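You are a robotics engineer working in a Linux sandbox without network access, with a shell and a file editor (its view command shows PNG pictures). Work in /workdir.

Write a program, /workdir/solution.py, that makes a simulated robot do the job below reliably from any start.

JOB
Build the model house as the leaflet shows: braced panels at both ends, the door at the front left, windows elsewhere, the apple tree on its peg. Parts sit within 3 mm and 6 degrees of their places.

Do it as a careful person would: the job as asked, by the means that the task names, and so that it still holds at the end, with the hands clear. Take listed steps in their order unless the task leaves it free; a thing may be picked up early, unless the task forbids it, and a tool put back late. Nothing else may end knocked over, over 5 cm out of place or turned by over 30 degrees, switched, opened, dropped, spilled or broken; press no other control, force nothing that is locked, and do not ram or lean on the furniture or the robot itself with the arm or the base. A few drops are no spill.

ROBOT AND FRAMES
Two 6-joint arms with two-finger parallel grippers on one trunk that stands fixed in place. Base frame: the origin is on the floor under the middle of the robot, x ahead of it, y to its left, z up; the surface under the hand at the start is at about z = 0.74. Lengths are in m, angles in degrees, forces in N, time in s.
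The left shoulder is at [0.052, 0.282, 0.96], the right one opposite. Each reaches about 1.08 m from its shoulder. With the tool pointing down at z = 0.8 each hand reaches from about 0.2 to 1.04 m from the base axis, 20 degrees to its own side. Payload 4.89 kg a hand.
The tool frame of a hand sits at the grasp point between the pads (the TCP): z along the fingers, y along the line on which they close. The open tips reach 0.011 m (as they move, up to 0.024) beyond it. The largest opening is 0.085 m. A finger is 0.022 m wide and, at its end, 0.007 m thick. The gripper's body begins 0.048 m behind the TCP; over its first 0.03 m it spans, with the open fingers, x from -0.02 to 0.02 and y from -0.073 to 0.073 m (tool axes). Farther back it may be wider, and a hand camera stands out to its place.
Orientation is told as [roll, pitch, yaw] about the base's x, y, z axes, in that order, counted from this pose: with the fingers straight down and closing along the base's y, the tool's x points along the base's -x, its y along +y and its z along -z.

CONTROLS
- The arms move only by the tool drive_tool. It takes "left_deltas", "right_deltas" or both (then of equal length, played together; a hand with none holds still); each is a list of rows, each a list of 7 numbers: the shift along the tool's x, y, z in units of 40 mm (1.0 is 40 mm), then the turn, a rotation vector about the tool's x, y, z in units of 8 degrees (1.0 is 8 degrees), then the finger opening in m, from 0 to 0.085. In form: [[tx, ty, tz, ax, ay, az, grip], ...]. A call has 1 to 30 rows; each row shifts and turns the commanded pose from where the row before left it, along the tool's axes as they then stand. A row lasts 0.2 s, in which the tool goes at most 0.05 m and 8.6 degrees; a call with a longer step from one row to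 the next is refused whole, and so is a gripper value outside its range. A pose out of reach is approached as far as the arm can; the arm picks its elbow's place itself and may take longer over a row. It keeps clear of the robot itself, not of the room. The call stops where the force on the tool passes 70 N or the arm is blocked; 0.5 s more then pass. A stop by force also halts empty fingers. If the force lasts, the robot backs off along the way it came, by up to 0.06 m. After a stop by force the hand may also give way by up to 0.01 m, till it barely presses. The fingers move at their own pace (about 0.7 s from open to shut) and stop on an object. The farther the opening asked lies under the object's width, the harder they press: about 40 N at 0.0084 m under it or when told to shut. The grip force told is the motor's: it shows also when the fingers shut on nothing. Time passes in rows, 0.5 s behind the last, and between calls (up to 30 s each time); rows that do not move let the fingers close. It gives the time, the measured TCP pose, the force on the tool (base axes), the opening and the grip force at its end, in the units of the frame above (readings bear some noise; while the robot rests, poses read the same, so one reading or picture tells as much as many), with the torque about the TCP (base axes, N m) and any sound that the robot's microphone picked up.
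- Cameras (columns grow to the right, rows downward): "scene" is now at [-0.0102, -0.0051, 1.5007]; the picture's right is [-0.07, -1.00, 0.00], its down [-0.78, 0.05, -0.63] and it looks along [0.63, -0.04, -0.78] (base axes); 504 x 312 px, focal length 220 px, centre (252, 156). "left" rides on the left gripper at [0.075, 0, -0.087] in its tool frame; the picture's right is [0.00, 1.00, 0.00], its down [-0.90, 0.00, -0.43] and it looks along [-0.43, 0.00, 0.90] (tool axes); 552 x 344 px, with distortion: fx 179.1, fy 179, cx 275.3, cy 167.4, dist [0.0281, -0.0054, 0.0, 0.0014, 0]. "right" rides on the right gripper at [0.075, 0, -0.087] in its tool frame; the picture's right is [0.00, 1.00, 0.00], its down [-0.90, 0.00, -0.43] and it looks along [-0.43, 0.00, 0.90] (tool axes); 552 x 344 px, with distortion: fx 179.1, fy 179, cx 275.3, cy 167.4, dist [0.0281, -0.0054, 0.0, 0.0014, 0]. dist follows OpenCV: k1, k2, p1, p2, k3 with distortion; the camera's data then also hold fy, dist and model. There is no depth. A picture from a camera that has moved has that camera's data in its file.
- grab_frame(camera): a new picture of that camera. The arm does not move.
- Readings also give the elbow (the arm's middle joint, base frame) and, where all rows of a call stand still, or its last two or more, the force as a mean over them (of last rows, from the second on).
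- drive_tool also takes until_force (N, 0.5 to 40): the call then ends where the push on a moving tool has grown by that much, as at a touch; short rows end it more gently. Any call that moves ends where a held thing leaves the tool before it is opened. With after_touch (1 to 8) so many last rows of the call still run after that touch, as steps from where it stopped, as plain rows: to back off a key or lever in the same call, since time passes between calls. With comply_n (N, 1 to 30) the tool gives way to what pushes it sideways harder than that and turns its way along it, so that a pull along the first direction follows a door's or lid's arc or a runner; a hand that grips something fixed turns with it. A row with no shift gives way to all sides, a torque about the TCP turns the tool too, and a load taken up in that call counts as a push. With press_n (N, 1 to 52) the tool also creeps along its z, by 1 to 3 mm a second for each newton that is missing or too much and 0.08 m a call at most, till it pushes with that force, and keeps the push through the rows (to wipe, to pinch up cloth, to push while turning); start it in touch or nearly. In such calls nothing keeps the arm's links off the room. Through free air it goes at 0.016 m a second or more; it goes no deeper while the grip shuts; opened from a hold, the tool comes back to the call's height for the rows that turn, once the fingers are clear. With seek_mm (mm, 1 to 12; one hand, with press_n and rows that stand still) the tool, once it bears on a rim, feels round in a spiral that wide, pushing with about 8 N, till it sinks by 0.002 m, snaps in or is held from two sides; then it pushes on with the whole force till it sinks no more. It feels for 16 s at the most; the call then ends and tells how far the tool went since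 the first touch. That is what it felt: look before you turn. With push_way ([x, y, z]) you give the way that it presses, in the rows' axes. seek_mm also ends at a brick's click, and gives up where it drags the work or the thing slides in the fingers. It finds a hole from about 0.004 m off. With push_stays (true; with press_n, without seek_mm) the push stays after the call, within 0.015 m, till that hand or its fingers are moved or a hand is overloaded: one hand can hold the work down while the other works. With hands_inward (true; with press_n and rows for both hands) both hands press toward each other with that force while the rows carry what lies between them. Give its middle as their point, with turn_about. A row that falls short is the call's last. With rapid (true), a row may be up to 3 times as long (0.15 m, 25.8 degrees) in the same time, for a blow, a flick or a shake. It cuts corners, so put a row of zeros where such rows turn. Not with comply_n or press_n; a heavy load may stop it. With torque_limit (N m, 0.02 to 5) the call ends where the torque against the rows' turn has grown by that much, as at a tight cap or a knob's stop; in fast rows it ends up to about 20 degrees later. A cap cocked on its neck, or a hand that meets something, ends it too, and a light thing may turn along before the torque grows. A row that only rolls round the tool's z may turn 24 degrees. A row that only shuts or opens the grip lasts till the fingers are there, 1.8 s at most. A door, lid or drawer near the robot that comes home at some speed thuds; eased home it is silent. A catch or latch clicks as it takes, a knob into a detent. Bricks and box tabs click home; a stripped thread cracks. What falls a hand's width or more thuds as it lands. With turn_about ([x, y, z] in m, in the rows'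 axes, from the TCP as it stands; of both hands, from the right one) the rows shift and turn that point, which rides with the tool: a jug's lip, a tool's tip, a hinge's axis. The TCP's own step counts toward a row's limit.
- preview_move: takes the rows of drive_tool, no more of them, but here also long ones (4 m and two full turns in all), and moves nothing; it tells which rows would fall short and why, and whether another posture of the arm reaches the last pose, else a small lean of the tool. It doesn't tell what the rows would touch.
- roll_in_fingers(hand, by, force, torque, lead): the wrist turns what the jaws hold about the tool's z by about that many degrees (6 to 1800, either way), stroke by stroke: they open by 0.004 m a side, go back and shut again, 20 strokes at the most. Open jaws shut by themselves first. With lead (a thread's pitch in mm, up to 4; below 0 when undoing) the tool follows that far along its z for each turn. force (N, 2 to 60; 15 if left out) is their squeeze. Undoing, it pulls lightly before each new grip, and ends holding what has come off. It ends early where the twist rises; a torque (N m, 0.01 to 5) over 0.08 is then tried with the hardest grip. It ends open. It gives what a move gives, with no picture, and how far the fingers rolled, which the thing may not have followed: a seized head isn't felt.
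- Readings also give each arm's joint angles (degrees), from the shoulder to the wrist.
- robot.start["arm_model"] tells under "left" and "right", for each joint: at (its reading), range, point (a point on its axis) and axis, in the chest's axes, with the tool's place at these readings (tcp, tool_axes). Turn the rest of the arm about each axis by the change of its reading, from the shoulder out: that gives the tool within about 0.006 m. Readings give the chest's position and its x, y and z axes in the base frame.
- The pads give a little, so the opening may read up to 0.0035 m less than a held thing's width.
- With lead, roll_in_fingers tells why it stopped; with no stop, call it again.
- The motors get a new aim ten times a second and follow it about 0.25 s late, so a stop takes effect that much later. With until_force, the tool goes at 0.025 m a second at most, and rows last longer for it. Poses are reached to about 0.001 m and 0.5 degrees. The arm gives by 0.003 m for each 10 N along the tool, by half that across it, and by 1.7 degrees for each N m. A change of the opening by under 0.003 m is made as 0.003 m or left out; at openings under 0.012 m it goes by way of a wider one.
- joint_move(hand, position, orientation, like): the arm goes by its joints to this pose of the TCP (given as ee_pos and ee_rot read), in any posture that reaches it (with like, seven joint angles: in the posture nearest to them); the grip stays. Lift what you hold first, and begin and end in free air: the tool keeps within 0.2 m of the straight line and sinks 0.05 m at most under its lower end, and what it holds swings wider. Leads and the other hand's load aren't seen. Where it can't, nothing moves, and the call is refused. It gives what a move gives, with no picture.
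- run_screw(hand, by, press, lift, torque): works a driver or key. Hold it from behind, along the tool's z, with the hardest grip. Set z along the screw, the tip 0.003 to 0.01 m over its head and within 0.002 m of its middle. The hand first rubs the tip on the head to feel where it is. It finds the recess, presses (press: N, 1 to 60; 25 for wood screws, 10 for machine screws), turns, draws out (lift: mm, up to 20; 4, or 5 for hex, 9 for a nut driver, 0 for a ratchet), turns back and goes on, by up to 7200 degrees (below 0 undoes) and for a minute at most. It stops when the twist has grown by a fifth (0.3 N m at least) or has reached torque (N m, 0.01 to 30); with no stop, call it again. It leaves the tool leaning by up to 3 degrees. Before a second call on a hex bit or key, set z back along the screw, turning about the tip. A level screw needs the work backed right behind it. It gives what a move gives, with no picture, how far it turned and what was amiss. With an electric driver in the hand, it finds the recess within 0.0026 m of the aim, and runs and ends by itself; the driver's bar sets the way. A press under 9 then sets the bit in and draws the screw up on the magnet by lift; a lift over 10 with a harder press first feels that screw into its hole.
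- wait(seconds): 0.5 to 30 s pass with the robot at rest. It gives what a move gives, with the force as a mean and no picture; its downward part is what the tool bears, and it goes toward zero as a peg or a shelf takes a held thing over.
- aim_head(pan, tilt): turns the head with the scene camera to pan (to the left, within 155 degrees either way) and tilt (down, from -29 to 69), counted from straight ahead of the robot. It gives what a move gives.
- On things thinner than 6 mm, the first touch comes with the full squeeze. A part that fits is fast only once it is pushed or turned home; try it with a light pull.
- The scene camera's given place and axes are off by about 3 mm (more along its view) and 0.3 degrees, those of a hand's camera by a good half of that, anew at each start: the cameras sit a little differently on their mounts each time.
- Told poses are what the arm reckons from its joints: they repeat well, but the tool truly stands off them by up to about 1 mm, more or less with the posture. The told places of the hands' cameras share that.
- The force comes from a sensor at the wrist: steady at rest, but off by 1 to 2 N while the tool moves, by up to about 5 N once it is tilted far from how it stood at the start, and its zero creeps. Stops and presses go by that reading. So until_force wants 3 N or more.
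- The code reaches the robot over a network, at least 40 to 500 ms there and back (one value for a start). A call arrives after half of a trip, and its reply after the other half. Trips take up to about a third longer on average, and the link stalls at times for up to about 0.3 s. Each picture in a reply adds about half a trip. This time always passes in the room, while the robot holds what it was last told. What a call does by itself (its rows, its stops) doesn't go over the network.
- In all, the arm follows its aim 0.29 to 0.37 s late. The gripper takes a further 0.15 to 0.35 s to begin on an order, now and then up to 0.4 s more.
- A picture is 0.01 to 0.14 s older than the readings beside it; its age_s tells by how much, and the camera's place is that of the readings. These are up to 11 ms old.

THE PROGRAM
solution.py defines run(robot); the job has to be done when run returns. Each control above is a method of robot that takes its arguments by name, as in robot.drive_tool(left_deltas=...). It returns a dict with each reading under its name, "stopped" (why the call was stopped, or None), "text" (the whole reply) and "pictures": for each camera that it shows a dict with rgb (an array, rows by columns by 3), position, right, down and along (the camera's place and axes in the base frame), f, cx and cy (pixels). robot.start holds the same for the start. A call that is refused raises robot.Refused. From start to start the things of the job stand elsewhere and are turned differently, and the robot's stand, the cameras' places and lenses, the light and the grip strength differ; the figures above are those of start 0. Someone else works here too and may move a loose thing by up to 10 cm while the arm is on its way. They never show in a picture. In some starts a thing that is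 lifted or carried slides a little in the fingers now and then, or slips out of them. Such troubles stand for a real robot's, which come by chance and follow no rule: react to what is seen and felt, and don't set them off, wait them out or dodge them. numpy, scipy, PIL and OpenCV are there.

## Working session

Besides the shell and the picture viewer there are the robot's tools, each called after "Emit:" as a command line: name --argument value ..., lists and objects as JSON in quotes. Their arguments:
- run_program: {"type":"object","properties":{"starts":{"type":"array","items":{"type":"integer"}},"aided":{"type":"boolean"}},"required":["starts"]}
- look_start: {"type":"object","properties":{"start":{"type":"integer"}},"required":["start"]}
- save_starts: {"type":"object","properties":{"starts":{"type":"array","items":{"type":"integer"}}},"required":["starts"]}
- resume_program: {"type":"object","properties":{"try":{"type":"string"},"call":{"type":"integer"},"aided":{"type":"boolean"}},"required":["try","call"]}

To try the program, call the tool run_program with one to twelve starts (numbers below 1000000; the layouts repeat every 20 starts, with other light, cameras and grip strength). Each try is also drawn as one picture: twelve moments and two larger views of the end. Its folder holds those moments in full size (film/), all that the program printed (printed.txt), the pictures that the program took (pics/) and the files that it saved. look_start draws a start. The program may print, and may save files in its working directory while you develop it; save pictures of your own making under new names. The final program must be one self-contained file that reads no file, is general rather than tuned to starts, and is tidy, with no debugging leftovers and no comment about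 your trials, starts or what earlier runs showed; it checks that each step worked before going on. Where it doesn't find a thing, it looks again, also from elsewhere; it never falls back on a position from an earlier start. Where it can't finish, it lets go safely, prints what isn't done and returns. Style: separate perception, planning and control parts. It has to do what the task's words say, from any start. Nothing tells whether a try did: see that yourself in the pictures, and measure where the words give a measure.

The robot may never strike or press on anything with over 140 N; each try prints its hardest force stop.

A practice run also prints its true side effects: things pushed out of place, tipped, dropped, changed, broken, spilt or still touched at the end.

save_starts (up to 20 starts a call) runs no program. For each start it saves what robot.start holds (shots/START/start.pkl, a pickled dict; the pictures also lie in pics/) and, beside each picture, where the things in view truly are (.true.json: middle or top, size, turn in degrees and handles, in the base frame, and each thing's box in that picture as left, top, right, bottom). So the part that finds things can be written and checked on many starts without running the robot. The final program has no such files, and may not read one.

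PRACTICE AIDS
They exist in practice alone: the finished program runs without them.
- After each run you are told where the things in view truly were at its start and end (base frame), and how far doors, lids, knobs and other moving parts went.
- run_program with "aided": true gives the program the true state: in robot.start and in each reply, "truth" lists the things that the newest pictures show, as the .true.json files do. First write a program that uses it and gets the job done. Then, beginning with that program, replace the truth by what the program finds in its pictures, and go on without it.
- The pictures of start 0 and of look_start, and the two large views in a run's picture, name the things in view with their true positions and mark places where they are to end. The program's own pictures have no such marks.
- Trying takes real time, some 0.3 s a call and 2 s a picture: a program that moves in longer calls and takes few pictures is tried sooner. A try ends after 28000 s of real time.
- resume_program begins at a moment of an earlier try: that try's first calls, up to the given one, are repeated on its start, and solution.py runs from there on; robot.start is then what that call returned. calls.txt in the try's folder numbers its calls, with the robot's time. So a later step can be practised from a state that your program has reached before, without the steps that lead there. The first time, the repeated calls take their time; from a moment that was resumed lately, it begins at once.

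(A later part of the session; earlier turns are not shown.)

```bash
cd /workdir; cat src/e_control.py; cat src/c3_scene.py
```

```text
# =============================================================================
# Control
# =============================================================================

class Mishap(Exception):
    """A step went otherwise than planned; the things named have to be looked at again."""

    def __init__(self, text, *things, place=None):
        super().__init__(text)
        self.things = [thing for thing in things if thing]
        self.place = self.things[0].middle() if place is None else place


class Stuck(Exception):
    """The job cannot be finished."""


class Arm:
    """One arm with its hand and camera. While it has a load, hold is that part's pose in the tool."""

    def __init__(self, robot, side):
        self.robot, self.side, self.sign = robot, side, 1 if side == "left" else -1
        self.linkage = Linkage(robot.start["arm_model"][side], np.array(robot.start["chest position"]))
        self.home = tool_pose((0.33, 0.58 * self.sign, 1.1), (0, 0, 0))
        self.mount, self.opening = np.eye(4), WIDEST
        self.load = self.grip = self.hold = None
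        self.read(robot.start)

    def read(self, reply):
        self.pose = tool_pose(reply[f"{self.side}_ee_pos"], reply[f"{self.side}_ee_rot"])
        self.width = reply[f"{self.side}_width"]
        if self.load:
            self.load.pose = self.pose @ self.hold

    def hand(self):
        return Thing(hand_at(self.width), self.pose)

    def near(self, goal, distance, angle=180):
        return np.linalg.norm(self.pose[:3, 3] - goal[:3, 3]) < distance and turn_between(self.pose, goal) < angle

    def drive(self, goals, stride=0.045, **options):
        """Drives the tool through poses, and gives the reason if it was stopped."""
        rows, last = [], self.pose
        for goal in goals:
            count = 1 + int(max(np.linalg.norm(goal[:3, 3] - last[:3, 3]) / stride, turn_between(last, goal) / 8.4))
            poses = [blend(last, goal, share) for share in np.linspace(0, 1, count + 1)]
            for before, after in zip(poses, poses[1:]):
                step = inverse(before) @ after
                rows.append([*step[:3, 3] / 0.04, *turn_vector(step[:3, :3]) / 8, self.opening])
            last = goal
        for first in range(0, len(rows), 30):
            width = self.width
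            reply = self.robot.drive_tool(**{f"{self.side}_deltas": np.array(rows[first:first + 30]).tolist()},
                                          **options)
            self.read(reply)
            if self.load and (self.width < width - 0.003 or "left the tool" in (reply["stopped"] or "")):
                self.report_slip()
            if reply["stopped"]:
                return reply["stopped"]
        return None

    def report_slip(self):
        """Gives up a load that has slipped; if the fingers have caught it again, it is set down on the spot."""
        part, place = self.load, self.load.middle()
        self.load = part.pose = None
        self.read(self.robot.wait(seconds=1.5))
        if self.width > 0.002:
            self.set_down()
        raise Mishap(f"the {part.kind.name} slipped out of the fingers", part, place=place)

    def go(self, *goals):
        """Moves through free air; if it can't get there, it goes back the way it came."""
        way = [self.pose, *goals]
        stopped = self.drive(goals)
        if not stopped and not self.near(goals[-1], 0.002, 1) and self.near(goals[-1], 0.02, 8):
            stopped = self.drive(goals[-1:], until_force=8)
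        if stopped or not self.near(goals[-1], 0.005, 3):
            place = self.pose[:3, 3]
            nearest = np.argmin([np.linalg.norm(p[:3, 3] - place) + MM * turn_between(p, self.pose) for p in way])
            self.drive(way[:max(nearest, 1)][::-1])
            raise Mishap(f"the {self.side} hand did not get where it was sent", self.load, place=place)

    def feel(self, *goals, stride=0.004, force=4):
        """Moves gently until it gets there or touches something; true at a touch."""
        return self.drive(goals, stride, until_force=force) is not None

    def set_fingers(self, opening):
        self.opening = float(opening)
        self.drive([self.pose])

    def close_on(self, part, grip):
        self.set_fingers(0)
        if abs(self.width - grip.width) > 0.0035:
            self.grip = grip
            self.release()
            raise Mishap(f"the fingers did not close on the {part.kind.name} as planned", part)
        off = (inverse(self.pose) @ part.pose @ grip.pose)[:3, 3]
        self.load, self.grip, self.hold = part, grip, shifted(inverse(grip.pose), off * (1, 0, 1))

    def release(self, farther=0.0):
        """Opens the fingers and draws them back from the part."""
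        self.load = None
        self.set_fingers(min(WIDEST, max(self.grip.opening, self.width + 0.008)))
        self.go(backed(self.pose, self.grip.retreat + farther))

    def set_down(self):
        """Lowers the hand until what it holds rests on something, and lets go."""
        self.feel(raised(self.pose, TABLE_Z + 0.02 - self.pose[2, 3]), stride=0.005)
        self.release()

    def look(self, others):
        picture = self.robot.grab_frame(camera=self.side)["pictures"][self.side]
        return View(picture, self.mount, [self.hand(), *others])


def mismatch(kind, pose, other):
    """Distance and angle between two poses of a part, allowing for the turns in which it looks the same."""
    if kind is TREE:
        angle = tilt_of(inverse(other) @ pose)
    else:
        angle = min(turn_between(pose, twin) for twin in twins(kind, other))
    return np.linalg.norm(carry(pose, kind.shape.middle) - carry(other, kind.shape.middle)), angle


def lie_alike(shape, pose, other):
    """Whether a shape takes up about the same room in two poses."""
    return shape.gap(carry(inverse(other) @ pose, shape.corners)).max() < 0.005


def twins(kind, pose):
    return np.array([pose @ upright(yaw=360 * i / kind.folds) for i in range(kind.folds)])


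class Scene:
    """What is known of the things on the table. A thing's pose is None while it is missing."""

    def __init__(self):
        self.rng = np.random.default_rng(0)
        self.table = None
        self.leaflet, self.base, self.rack = (Thing(k.shape, None, k) for k in (LEAFLET, BASE, RACK))
        self.parts = [Thing(seat.kind.shape, None, seat.kind) for seat in SEATS]
        self.seated = {}
        self.racked = dict(enumerate(p for p in self.parts if p.kind in PANELS))
        self.cornered, self.last_seen = set(), {}

    def things(self, without=()):
        everything = [self.leaflet, self.base, self.rack] + self.parts
        return [t for t in everything if t.pose is not None and t not in without]

    def backdrop(self, without=()):
        return [self.table] + self.things(without)

    def relief(self, without=(), more=()):
        return Relief(self.things(without) + list(more), TABLE_Z)

    def riders(self, thing):
        """The parts that go along when the base or the rack is moved."""
        return list({self.base: self.seated, self.rack: self.racked}.get(thing, {}).values())

    def move(self, thing, pose):
        for rider in self.riders(thing):
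            if rider.pose is not None:
                rider.pose = pose @ inverse(thing.pose) @ rider.pose
        thing.pose = pose

    def free(self, part):
        """Takes a part off the lists of seats and slots."""
        self.seated = {seat: p for seat, p in self.seated.items() if p is not part}
        self.racked = {slot: p for slot, p in self.racked.items() if p is not part}

    def forget(self, thing):
        """Counts a thing as missing, with all that it carries."""
        self.last_seen[thing] = thing.pose
        self.free(thing)
        for gone in [thing, *self.riders(thing)]:
            gone.pose = None

    def carrier(self, part):
        """The base or the rack, as a list, if it carries the part."""
        return [thing for thing in (self.base, self.rack) if part in self.riders(thing)]

    def with_load(self, part):
        """A part and all seated parts that it holds up."""
        seats = [seat for seat, p in self.seated.items() if p is part]
        for seat in SEATS:
            if seat in self.seated and any(holder in seats for holder in seat.on):
                seats.append(seat)
        return [part] + [self.seated[seat] for seat in seats[1:]]

    def missing(self):
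        return [thing for thing in [self.base, self.rack] + self.parts if thing.pose is None]

    def loose(self):
        return [p for p in self.parts if p.pose is not None and p not in self.seated.values()]

    def strays(self):
        """The parts that lie on, lean against or are hemmed in by other things, the highest first."""
        parts = [p for p in self.loose()
                 if p in self.cornered or (not self.carrier(p) and resting(p.shape, p.pose) is None)]
        return sorted(parts, key=lambda p: -p.middle()[2])

    def stands(self, part):
        """Whether a part stands upright on the table, in the rack or in its seat."""
        return bool(self.carrier(part)) or (tilt_of(part.pose) < 1 and abs(part.pose[2, 3] - TABLE_Z) < MM)

    def covered(self):
        """The seated parts that the loft floor or the roof holds in place and shades."""
        lid = max((SEATS.index(seat) for seat in self.seated if seat.kind in (LOFT, ROOF)), default=0)
        return [self.seated[seat] for seat in SEATS[:lid] if seat in self.seated]

    def open_seats(self, kind):
        return [s for s in SEATS if s.kind is kind and s not in self.seated and all(h in self.seated for h in s.on)]

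    def target(self, seat):
        """Where a seat's part belongs, going by the parts that are to hold it."""
        pose = self.base.pose @ seat.pose
        holders = [(self.base.pose @ s.pose, self.seated[s]) for s in seat.on if s in self.seated]
        if not holders:
            return pose
        meant = np.array([carry(place, UP * part.shape.high[2]) for place, part in holders])
        found = np.array([carry(part.pose, UP * part.shape.high[2]) for _, part in holders])
        if len(holders) == 1:
            yaw = wrap(yaw_of(holders[0][1].pose) - yaw_of(holders[0][0]), 180)
        else:
            a, b = ((p - p.mean(0)) @ (1, 1j, 0) for p in (meant, found))
            yaw = np.angle(np.sum(b * a.conj()), deg=True)
        return nudged(pose, np.array([*(found - meant).mean(0)[:2], 0, 0, 0, yaw]), meant.mean(0))

    def follow(self, thing, views):
        """Measures a thing anew near its known pose; false if the pictures don't show it there."""
        for view in views:
            view.expect(self.backdrop([thing]))
        shape, pose = thing.shape, thing.pose
        yaw = float(thing.kind is not TREE)
        if self.carrier(thing):
            spread = [0.8 * MM, 0.8 * MM, 0, 0, 0, 1.5 * yaw]
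        elif thing in (self.base, self.rack):
            spread = np.array([0.6 * MM, 0.6 * MM, 0, 0, 0, 0.3]) * len(views)
        elif resting(shape, pose) is not None:
            spread = [3 * MM, 3 * MM, 0, 0, 0, 5 if tilt_of(pose) > 5 else 5 * yaw]
            angles = (0, -30, 30) if thing.kind.folds == 4 and self.stands(thing) else (0,)
            starts = np.array([nudged(pose, np.array([0, 0, 0, 0, 0, a]), thing.middle()) for a in angles])
            poses = climb(shape, starts, lambda p: judge(shape, p, views, patches=300)[0], spread, self.rng)[0]
            poses = [refine(shape, p, views, spread) for p in [pose, *poses]]
            pose = max(poses, key=lambda p: quality(shape, p, views))
        else:
            spread = [1.5 * MM] * 3 + [2] * 3
        pose = refine(shape, pose, views, spread)
        if not self.shown(shape, pose, views):
            return False
        self.move(thing, pose)
        return all(self.sits(thing, seat) for seat, part in self.seated.items() if part is thing)

    def sits(self, part, seat):
        distance, angle = mismatch(part.kind, part.pose, self.base.pose @ seat.pose)
        return distance < 2.7 * MM and angle < 5

    @staticmethod
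    def shown(shape, pose, views):
        """Whether colours and edges agree with a pose, or too little of it is in sight to tell."""
        evidence, sight = judge(shape, pose, views, new=False, patches=1500)
        edges = edge_share(shape, pose, views)
        return sight < 0.12 or (edges > 0.45 and evidence > sight * min(0.1, 0.7 - edges))

    @staticmethod
    def lost(part, view):
        """Whether a picture leaves doubt that a part is still in the fingers."""
        evidence, sight = judge(part.shape, part.pose, [view], new=False, patches=600)
        return evidence < 0.5 * sight

    def doubted(self, views):
        """The things whose colours the pictures don't show at their places."""
        for view in views:
            view.expect(self.backdrop())
        verdicts = [(t, *judge(t.shape, t.pose, views, new=False, patches=600))
                    for t in self.things([self.leaflet, *self.covered()])]
        return [thing for thing, evidence, sight in verdicts if sight > 0.3 and evidence < 0.05 * sight]

    def with_riders(self, thing):
        """One shape for the base or the rack with all that it carries."""
        if thing is self.rack:
            load = [(BRACED.shape, SLOTS[slot]) for slot in self.racked]
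        else:
            load = [(seat.kind.shape, seat.pose) for seat in self.seated if thing is self.base]
        solids = [Solid(carry(pose, s.points) / MM, s.material) for shape, pose in load for s in shape.solids]
        return Shape(thing.shape.solids + solids) if solids else thing.shape

    def berths(self, kind):
        """Poses that a dropped part is apt to fall into: its open seats and the empty slots of the rack."""
        poses = [self.target(seat) for seat in self.open_seats(kind)] if self.base.pose is not None else []
        if kind in PANELS and self.rack.pose is not None:
            poses += [self.rack.pose @ slot @ frame(turn(X, lean), MM * UP)
                      for index, slot in enumerate(SLOTS) if index not in self.racked for lean in (-13, 0, 13)]
        return poses

    def locate(self, thing, views, fallen):
        """Searches the pictures for a missing thing; a fallen one need not stand upright."""
        for view in views:
            view.expect(self.backdrop([thing]))
        shape = self.with_riders(thing)
        poses = [find_standing(thing.kind, shape, views, self.table, self.rng)]
        hints = [self.last_seen[thing]] if thing in self.last_seen else []
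        if thing not in self.parts:
            poses += [refine(shape, hint, views, [0.002, 0.002, 0, 0, 0, 1]) for hint in hints]
        elif fallen:
            poses += [refine(shape, hint, views, [0.002] * 3 + [3] * 3) for hint in hints + self.berths(thing.kind)]
            poses.append(find_fallen(shape, views, self.table, self.relief([thing]), self.rng))
        poses = [p for p in poses if p is not None and carry(p, shape.corners)[:, 2].min() > TABLE_Z - 0.005]
        if not poses:
            return False
        pose = max(poses, key=lambda p: quality(shape, p, views))
        evidence, sight = judge(shape, pose, views, patches=1500)
        if evidence < 0.2 + 0.1 * sight or edge_share(shape, pose, views) < 0.36:
            return False
        thing.pose = pose
        if thing is self.rack:
            for slot, panel in self.racked.items():
                panel.pose = pose @ SLOTS[slot]
        if thing is self.base:
            for seat, part in self.seated.items():
                part.pose = pose @ seat.pose
        return True

    def search(self, views, fallen=True):
        """Looks for all missing things, the large ones first, and gives those that were found."""
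        order = [self.leaflet, self.base, self.rack] + sorted(self.parts, key=lambda p: -p.shape.radius)
        found = [thing for thing in order
                 if thing.pose is None and not self.carrier(thing) and self.locate(thing, views, fallen)]
        for part in self.parts:
            if part in found:
                self.settle(part)
        return found

    def review(self, views, suspects=()):
        """Brings the scene up to date with some pictures, and gives the things that had to be searched for.

        What is missing comes first, since it may hide other things; suspects are measured in any case.
        """
        if not views:
            return []
        found = self.search(views)
        for thing in (self.base, self.rack):
            if thing.pose is not None and not self.follow(thing, views) and (
                    thing in suspects or thing in self.doubted(views)):
                self.forget(thing)
                found += self.search(views)
        doubted, missing = self.doubted(views), self.missing()
        for part in self.parts[::-1]:
            if part.pose is not None and part not in found and part in [*suspects, *doubted]:
                if not self.follow(part, views):
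                    self.forget(part)
                    doubted = self.doubted(views)
        return found + (self.search(views) if self.missing() != missing else [])

    def settle(self, part):
        """Works out from a part's pose whether it rests on the table or sits in its seat."""
        level = resting(part.shape, part.pose)
        part.pose = part.pose if level is None else level
        for seat in self.open_seats(part.kind) if self.base.pose is not None else ():
            if self.sits(part, seat):
                part.pose = upright(*part.pose[:2, 3], TABLE_Z + seat.pose[2, 3], yaw_of(part.pose))
                self.seated[seat] = part

    def sort_panels(self, views):
        """Tells by their printed faces which panel stands in which slot of the rack."""
        panels, poses = list(self.racked.values()), [self.rack.pose @ SLOTS[slot] for slot in self.racked]
        for view in views:
            view.expect(self.backdrop())
        merits = np.array([judge(p.shape, np.array(poses), views, new=False, patches=1500)[0] for p in panels])
        chosen = linear_sum_assignment(merits.T, maximize=True)[1]
        self.racked = {slot: panels[i] for slot, i in zip(self.racked, chosen)}
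        for panel, pose in zip(self.racked.values(), poses):
            panel.pose = pose
        for panel in panels:
            self.follow(panel, views)
```

```bash
cd /workdir; cat src/d_kinematics.py src/d2_planning.py
```

```text
# =============================================================================
# Planning
# =============================================================================

TOOL_DOWN = np.diag([-1.0, 1.0, -1.0])


def tool_pose(position, angles):
    """The tool's pose from its position and its roll, pitch and yaw."""
    return frame(Rotation.from_euler("xyz", angles, degrees=True).as_matrix() @ TOOL_DOWN, position)


def lean_of(tool):
    """Angle between the fingers and straight down, for one pose or many."""
    return np.degrees(np.arccos(np.clip(-tool[..., 2, 2], -1, 1)))


class Linkage:
    """An arm's geometry, for finding its elbow-up posture at a pose of the tool."""

    def __init__(self, model, chest):
        points, side = np.array(model["point"]) + chest, np.array(model["axis"][1])
        fingers = np.array(model["tool_axes"][2])
        tcp = np.array(model["tcp"]) + chest
        flat = points - np.outer((points - points[0]) @ side, side)
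        self.foot = points[0]
        self.offsets = (points[[1, 4, 5]] - points[0]) @ side
        self.upper, self.fore = np.linalg.norm(flat[3] - flat[1]), np.linalg.norm(flat[4] - flat[3])
        self.hand = (tcp - points[5]) @ fingers
        self.neck = np.linalg.norm(tcp - self.hand * fingers - points[5])

    def posture(self, tool):
        """The last joint's angle and the places of the joints; None if the pose is out of reach."""
        wrist = tool[:3, 3] - self.hand * tool[:3, 2]
        x, y, _ = wrist - self.foot
        if np.hypot(x, y) < 0.2:
            return None
        heading = np.arctan2(y, x) - np.arcsin(self.offsets[2] / np.hypot(x, y))
        ahead = np.array([np.cos(heading), np.sin(heading), 0])
        side = np.cross(UP, ahead)
        neck = np.cross(tool[:3, 2], side)
        if np.linalg.norm(neck) < 0.35:
            return None
        knuckle = wrist - self.neck * unit(neck)
        out, rise = (knuckle - self.foot) @ ahead, (knuckle - self.foot) @ UP
        span = np.hypot(out, rise)
        if not 0.2 < span < self.upper + self.fore - 0.005:
            return None
        slope = np.arctan2(rise, out) + np.arccos(
            (self.upper ** 2 + span ** 2 - self.fore ** 2) / (2 * self.upper * span))
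        elbow = self.foot + self.upper * (np.cos(slope) * ahead + np.sin(slope) * UP)
        upper_side, fore_side, wrist_side = self.offsets[:, None] * side
        joints = [self.foot + upper_side, elbow + upper_side, elbow + fore_side,
                  knuckle - wrist_side + fore_side, knuckle, wrist, wrist + 0.1 * tool[:3, 2]]
        return np.degrees(np.arctan2(-side @ tool[:3, 0], side @ tool[:3, 1])), np.array(joints)


WIDEST = 0.085
FLYING_HEIGHT = TABLE_Z + 0.105
HOVER = 0.018
SEATED = 0.002
MOST_LEAN = 61.0
SPHERE = 0.063 * unit(np.array([p for p in itertools.product((-1, 0, 1), (-1, 0, 1), (-1, 0)) if any(p)]))


def hand_at(opening):
    return hand_shape(round(float(np.clip(opening, 0, WIDEST)), 3))


def hand_cloud(opening):
    return np.vstack([hand_at(opening).cloud, CAMERA_HOUSING.cloud])


EMPTY_HAND = np.vstack([hand_cloud(opening) for opening in (0, 0.03, 0.06, WIDEST)])


def spine(joints):
    """Points along the links between some joints."""
    return np.linspace(joints[:-1], joints[1:], 5).reshape(-1, 3)


def arm_cloud(joints):
    """Points on the underside of the forearm and the wrist."""
    return (spine(joints[2:])[:, None] + SPHERE).reshape(-1, 3)


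def backed(tool, way):
    """The pose drawn back along the fingers."""
    return shifted(tool, -way * tool[:3, 2])


class Grip:
    """A way to hold a part: the tool's pose in the part's frame, and the width between the pads.

    contact is the middle of the patch where the pads bear, in the tool's frame.
    """

    PAD = np.array([(x, 0, z) for x in np.arange(-10, 11, 2.5) for z in -np.arange(1, 34, 2.5)]) * MM

    def __init__(self, shape, pose, width=0.0, contact=(0, 0, 0), cost=0.0):
        self.shape, self.pose, self.width, self.contact, self.cost = shape, pose, width, contact, cost
        self.opening = min(width + 0.012, WIDEST)

    def retreat(self):
        """How far the hand has to draw back for its fingers to be well clear of the part."""
        points = carry(inverse(self.pose), self.shape.cloud)
        near = points[np.abs(points[:, 0]) < 0.014, 2]
        return finger_tip(self.width) * MM - near.min() + 0.018

    def fits(self):
        """Whether nothing but the pads touches the part, also on the way in."""
        poses = [self.pose, backed(self.pose, 0.5 * self.retreat)]
        return (all(self.shape.gap(carry(p, hand_cloud(self.opening))).min() > MM for p in poses)
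                and self.shape.gap(carry(self.pose, hand_cloud(self.width + 0.002))).min() > 0.3 * MM)


@functools.cache
def grips_of(kind):
    """All grips of a kind in which both pads bear on it; small contact and long leverage cost more."""
    shape, grips = kind.shape, []
    for way, width, aims in kind.jaws:
        first = -Z if abs(way[2]) < 0.1 else X
        tip = finger_tip(width) * MM
        pad = Grip.PAD + tip * Z
        for angle, sign in itertools.product(range(0, 360, 15), (1, -1)):
            fingers = turn(way, angle) @ first
            rotation = np.column_stack([np.cross(sign * way, fingers), sign * way, fingers])
            places = [aim + (bite * MM - tip) * fingers for aim in aims for bite in (3, 6, 10, 16)]
            poses = frames([rotation] * len(places), places)
            bearing = np.all([shape.gap(carry(poses, pad + side * (width / 2 - 1.6 * MM) * Y)) < 0
                              for side in (-1, 1)], axis=0)
            for index, (pose, cells) in enumerate(zip(poses, bearing)):
                if cells.sum() >= 2:
                    contact = pad[cells].mean(0)
                    lever = (carry(inverse(pose), shape.balance) - contact)[[0, 2]]
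                    cost = 3 / np.sqrt(cells.sum()) + np.linalg.norm(lever * (25, 4)) + 0.1 * (index // 4)
                    grips.append(Grip(shape, pose, width, contact, cost))
    return grips


class Move:
    """A planned move of a part: which arm holds it how, where it is to go, and the move that takes over there."""

    def __init__(self, arm, grip, goal, then=None):
        self.arm, self.grip, self.goal, self.then = arm, grip, goal, then


@functools.cache
def hands_agree(one, two):
    """Whether two hands can have these grips on one part, and each come and go while the other holds."""
    for still, moving in ((one, two), (two, one)):
        body = Shape(hand_at(still.width).solids + CAMERA_HOUSING.solids)
        for way in (0, 0.015, 0.04):
            points = carry(inverse(still.pose) @ backed(moving.pose, way), hand_cloud(moving.opening))
            if body.gap(points).min() < 0.007:
                return False
    return True


class Planner:
    """Finds grips, places and paths that keep the hands clear of everything in the scene."""

    def __init__(self, scene, arms):
        self.scene, self.arms = scene, arms
        self.parked = {arm.sign: spine(arm.linkage.posture(arm.home)[1]) for arm in arms}
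        self.failures = collections.Counter()

    @staticmethod
    def hand_fits(relief, grip, tool):
        """Whether the hand has room to come in, close and open at a pose."""
        wide = hand_cloud(grip.opening)
        return (relief.clearance(carry(tool, hand_cloud(grip.width))) > 1.3 * MM
                and all(relief.clearance(carry(backed(tool, share * grip.retreat), wide)) > 1.3 * MM
                        for share in (0, 0.3, 0.6, 1)))

    def reaches(self, arm, relief, tools):
        """The last joint's angle if the arm can take all of these poses while the other is parked, else None."""
        postures = [arm.linkage.posture(tool) for tool in tools]
        if any(p is None or abs(p[0]) > 168 or relief.clearance(arm_cloud(p[1])) < 0.005
               or cdist(spine(p[1]), self.parked[-arm.sign]).min() < 0.21 for p in postures):
            return None
        return postures[0][0]

    def works(self, arm, relief, grip, pose, hover=0.0):
        """The last joint's angle if an arm can take or leave a part at a pose, else None."""
        tool = pose @ grip.pose
        lift = max(0.06, hover + 0.02)
        return self.reaches(arm, relief, [tool, backed(tool, grip.retreat), raised(tool, lift)])

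    def takes(self, part, relief, most_lean=MOST_LEAN):
        """The grips with which a part can be taken where it lies, best first, with their costs."""
        grips = grips_of(part.kind)
        leans = lean_of(part.pose @ np.array([g.pose for g in grips]))
        costs = np.array([g.cost + 0.15 * self.failures[part, g] ** 2 for g in grips]) + leans / 60
        for i in np.argsort(costs, kind="stable"):
            if leans[i] <= most_lean and self.hand_fits(relief, grips[i], part.pose @ grips[i].pose) and grips[i].fits:
                yield grips[i], costs[i]

    def leaves(self, arm, relief, grip, goals, hover, most_lean=MOST_LEAN):
        """The goals at which an arm can leave a part: each with its lean and the last joint's angle."""
        tools = goals @ grip.pose
        for goal, tool, lean in zip(goals, tools, lean_of(tools)):
            roll = self.works(arm, relief, grip, goal, hover) if lean <= most_lean else None
            if roll is not None and self.hand_fits(relief, grip, tool):
                yield goal, lean, roll

    def direct(self, part, goals, hover=0.0, most_lean=MOST_LEAN):
        """The best move of a part to one of the goals with one hand, or None."""
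        relief = self.scene.relief([part]).widened(0.002)
        best, least = None, np.inf
        for grip, cost in self.takes(part, relief):
            if cost > least - 0.4:
                break
            for arm in self.arms:
                first = self.works(arm, relief, grip, part.pose)
                if first is None:
                    continue
                stretch = np.linalg.norm(part.middle() - arm.linkage.foot) + 0.1 * self.failures[part, arm]
                for goal, lean, roll in self.leaves(arm, relief, grip, goals, hover, most_lean):
                    sight = np.linspace(goal[:3, 3], carry(goal @ grip.pose, CAMERA_AT), 30) + hover * UP
                    total = (cost + lean / 60 + abs(roll - first) / 250 + abs(roll) / 1000 + stretch
                             + np.linalg.norm(goal[:2, 3] - part.pose[:2, 3]) + 0.5 * (relief.clearance(sight) < -MM))
                    if total < least:
                        best, least = Move(arm, grip, goal), total
        return best

    def spots(self, part, count=3, near=None):
        """Free places on the table for a part: near a point, or else near the part and toward the base."""
        scene = self.scene
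        grid = np.dstack(np.meshgrid(np.arange(0.2, 0.9, 0.01), np.arange(-0.7, 0.7, 0.01), TABLE_Z))
        taken = scene.relief([part]).widened(0.005).level(grid) > TABLE_Z + MM
        room = 0.01 * cv2.distanceTransform(np.uint8(~taken), cv2.DIST_L2, 5) - part.shape.radius
        edge = within(scene.table, grid) - part.shape.radius
        away = np.linalg.norm(grid - part.middle(), axis=2)
        costs = (0.7 * away + np.linalg.norm(grid - scene.base.middle(), axis=2) if near is None
                 else np.linalg.norm(grid - near, axis=2))
        costs += 8 * np.maximum(0.075 - room, 0) + 8 * np.maximum(0.09 - edge, 0)
        costs[(room < 0.015) | (edge < 0.02) | (scene.stands(part) & (away < 0.1))] = np.inf
        spots = []
        while len(spots) < count and np.isfinite(costs.min()):
            spots.append(grid[np.unravel_index(costs.argmin(), costs.shape)])
            costs[np.linalg.norm(grid - spots[-1], axis=2) < 0.09] = np.inf
        return spots

    @staticmethod
    def lying_at(shape, rest, spots):
        """Poses of a shape in one of its rests, on the spots and turned all ways."""
        centred = shifted(rest, -carry(rest, shape.middle) * (1, 1, 0))
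        return np.array([upright(*spot, yaw) @ centred for spot in spots for yaw in range(0, 360, 30)])

    def meeting(self, part, first, second, spots):
        """A pose in the air at which one move's hand can pass a part to the other's, or None."""
        right, left = (m.grip.pose[:3, 2] for m in sorted((first, second), key=lambda m: m.arm.sign))
        down, side = unit(right + left), unit(right - left)
        level = np.array([np.cross(side, -down), side, -down])
        relief = self.scene.relief([part]).widened(0.015)
        cloud = np.vstack([carry(m.grip.pose, hand_cloud(m.grip.opening)) for m in (first, second)]
                          + [part.shape.cloud])
        for lift, spot, tilt, yaw in itertools.product((0.03, 0.08), spots, (0, -20, -40, 20), (0, 25, -25)):
            rotation = turn(Z, yaw) @ turn(Y, tilt) @ level
            pose = frame(rotation, spot - rotation @ part.shape.middle)
            pose = raised(pose, lift - relief.clearance(carry(pose, cloud)))
            if all(self.reaches(m.arm, relief, [backed(pose @ m.grip.pose, way) for way in (0, m.grip.retreat + 0.08)])
                   is not None for m in (first, second)):
                return pose
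        return None

    def handover(self, part, goals):
        """The best move of a part to one of the goals in which one hand passes it to the other, or None."""
        relief = self.scene.relief([part]).widened(0.002)
        firsts = [(Move(arm, grip, None), cost + 0.1 * self.failures[part, arm])
                  for grip, cost in itertools.islice(self.takes(part, relief), 40)
                  for arm in self.arms if self.works(arm, relief, grip, part.pose) is not None]
        if not firsts:
            return None
        seconds = list(self.takes(Thing(part.shape, goals[0], part.kind), Relief([], TABLE_Z)))
        pairs = [(one + two + 0.15 * self.failures[part, grip] ** 2, first, grip)
                 for first, one in firsts for grip, two in seconds
                 if -0.72 < first.grip.pose[:3, 2] @ grip.pose[:3, 2] < 0.1]
        spots = self.spots(part, near=np.array([0.5, 0, TABLE_Z]))
        for _, first, grip in sorted(pairs, key=lambda pair: pair[0])[:4000]:
            if hands_agree(first.grip, grip):
                arm = next(a for a in self.arms if a is not first.arm)
                ends = list(self.leaves(arm, relief, grip, goals, 0.0))
                second = ends and Move(arm, grip, min(ends, key=lambda end: abs(end[2]))[0])
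                place = self.meeting(part, first, second, spots) if ends else None
                if place is not None:
                    return Move(first.arm, first.grip, place, second)
        return None

    def rearrangement(self, part):
        """A move that stands a part up in the open or, failing that, lays it there; or None."""
        shape, spots = part.shape, self.spots(part)
        if not spots:
            return None
        standing = self.lying_at(shape, shape.rests[0], spots)
        move = self.direct(part, standing) or self.handover(part, standing)
        if move or self.scene.stands(part) or self.failures[part] > 3:
            return move
        self.failures[part] += 1
        spots = self.spots(part, near=np.array([0.55, np.clip(part.middle()[1], -0.3, 0.3), TABLE_Z]))
        for rest in sorted(shape.rests[1:], key=lambda r: -r[2, :3] @ part.pose[2, :3]) if spots else ():
            move = move or self.direct(part, self.lying_at(shape, rest, spots))
        return move

    def resting_place(self, arm):
        """Where an arm can set its load down, upright if its grip allows; or None."""
        part = arm.load
        relief, spots = self.scene.relief([part]).widened(0.002), self.spots(part)
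        for rest in part.shape.rests if spots else ():
            ends = list(self.leaves(arm, relief, arm.grip, self.lying_at(part.shape, rest, spots), 0.0))
            if ends:
                return min(ends, key=lambda end: np.linalg.norm(end[0] - part.pose))[0]
        return None

    def blocker(self, part):
        """The part to take away first so that there is room to grip another one, or None."""
        scene = self.scene
        near = [p for p in scene.parts if p is not part and p.pose is not None
                and np.linalg.norm(p.middle() - part.middle()) < 0.1 + p.shape.radius]
        grips = [g for g, _ in itertools.islice(self.takes(part, scene.relief([part, *near]).widened(0.002)), 60)]
        hindered = {grip: [] for grip in grips}
        for other in near:
            relief = Relief([other], TABLE_Z).widened(0.002)
            for grip in grips:
                if not self.hand_fits(relief, grip, part.pose @ grip.pose):
                    hindered[grip] += [p for p in scene.with_load(other) if p not in hindered[grip]]
        fewest = min(filter(None, hindered.values()), key=len, default=[])
        return max((p for p in fewest if len(scene.with_load(p)) == 1), key=lambda p: p.middle()[2], default=None)

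    def dragging(self, part):
        """A move in which shut fingers bear on top of a part and draw it toward free room, or None."""
        relief, tried = self.scene.relief([part]).widened(0.002), self.failures[part, "dragged"]
        points, normals = carry(part.pose, part.shape.skin[0]), part.shape.skin[1] @ part.pose[:3, :3].T
        crest = Relief([part], TABLE_Z).widened(0.004).level(points)
        tops = points[(normals[:, 2] > 0.5) & (points[:, 2] > crest - 0.004)]
        tops = tops[np.argsort(np.linalg.norm(tops - carry(part.pose, part.shape.balance), axis=1))]
        crowd = copy.copy(relief)
        crowd.heights = cv2.blur(cv2.blur(relief.heights, (81, 81)), (81, 81))
        ends = [part.middle() + 0.04 * turn(UP, angle) @ X for angle in range(0, 360, 30)]
        ends = sorted((end for end in ends if within(self.scene.table, end) > 0.05),
                      key=lambda end: crowd.level(end) + 0.05 * np.linalg.norm(end - (0.5, 0, TABLE_Z)))
        fingers = frame(position=-finger_tip(0) * MM * Z)
        turned = [(0, lean, yaw) for lean in (0, 20, -20, 35, -35) for yaw in range(0, 360, 30)]
        for end, angles, top in itertools.product(ends[tried // 2:][:4], turned, tops[::1 + len(tops) // 8]):
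            tool, way = tool_pose(top, angles) @ fingers, end - part.middle()
            path = [raised(tool, 0.03), tool, shifted(tool, way / 2), shifted(tool, way)]
            if tried < 6 and all(relief.clearance(carry(pose, hand_cloud(0))) > 0.002 for pose in path):
                for arm in self.arms:
                    if self.reaches(arm, relief, path) is not None:
                        return Move(arm, Grip(part.shape, tool), shifted(part.pose, way))
        return None

    def airspace(self, without=(), more=()):
        """The relief that a hand keeps above in flight; a missing thing may lie on top of anything."""
        relief = self.scene.relief(without, more).widened(0.012)
        size = 1.4 * max((thing.shape.radius for thing in self.scene.missing()), default=0)
        if size:
            piled = np.minimum(relief.widened(size / 3).heights + size, TABLE_Z + 0.25)
            relief.heights = np.maximum(relief.heights, piled)
        return relief

    def aloft(self, arm, relief, tool):
        """The pose raised until the empty hand is well clear; None if the arm can't take it."""
        tool = raised(tool, max(0, 0.022 - relief.clearance(carry(tool, EMPTY_HAND))))
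        return None if self.reaches(arm, relief, [tool]) is None else tool

    def side_view(self, arm, tool):
        """A pose that is turned crosswise to another one, for a second look at what lies below it; or None."""
        relief = self.airspace()
        poses = [self.aloft(arm, relief, tool @ upright(yaw=angle)) for angle in (-80, 80)]
        roll = (arm.linkage.posture(tool) or [0])[0]
        poses = [pose for pose in poses if pose is not None and abs(arm.linkage.posture(pose)[0] - roll) < 120]
        return min(poses, key=lambda pose: turn_between(pose, arm.pose), default=None)

    def viewpoints(self, arm, point, distance, yaws=(45, 135, -135, -45), lean=12):
        """Poses from which an arm's camera sees a point from several sides, above the fingers."""
        relief = self.airspace()
        x, y, _ = point - arm.linkage.foot
        sight = turn(Y, -12) @ Z
        for yaw in sorted(yaws):
            rotation = turn(UP, np.degrees(np.arctan2(y, x)) + yaw) @ turn(Y, -lean) @ TOOL_DOWN
            tool = self.aloft(arm, relief, frame(rotation, point - rotation @ (distance * sight + CAMERA_AT)))
            if tool is not None:
                yield tool

    def route(self, arm, goal, others=()):
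        """The way to a pose: straight up, across above everything on the way, and straight down."""
        start, cloud, floor = arm.pose, EMPTY_HAND, FLYING_HEIGHT
        if arm.load:
            cloud, floor = np.vstack([hand_cloud(arm.width), carry(arm.hold, arm.load.shape.cloud)]), TABLE_Z + 0.035
        relief = self.airspace([arm.load], others)
        rolls = [(arm.linkage.posture(pose) or [0])[0] for pose in (start, goal)]
        first, last = (pose @ upright(yaw=roll) for pose, roll in zip((start, goal), rolls))
        across = np.linalg.norm(goal[:2, 3] - start[:2, 3])
        turning = turn_between(first, last) + abs(rolls[1] - rolls[0])
        count = 1 + int(max(across / 0.018, turning / 4))
        poses = [blend(first, last, s) @ upright(yaw=-np.interp(s, (0, 1), rolls))
                 for s in np.linspace(0, 1, count + 1)]
        heights = []
        for pose in poses:
            points, posture = carry(pose, cloud), arm.linkage.posture(pose)
            clearances = [relief.clearance(points) - 0.022, points[:, 2].min() - floor]
            if posture:
                clearances.append(relief.clearance(arm_cloud(posture[1])) - 0.02)
            heights.append(pose[2, 3] - min(0, *clearances))
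        steps = np.abs(np.arange(count + 1)[:, None] - np.arange(count + 1))
        heights = (np.array(heights) - 0.015 * np.maximum(steps - 1, 0)).max(1)
        flight = [raised(pose, height - pose[2, 3]) for pose, height in zip(poses, heights)]
        return [flight[0], *flight[:-1:2], flight[-1], flight[-1], goal]
```

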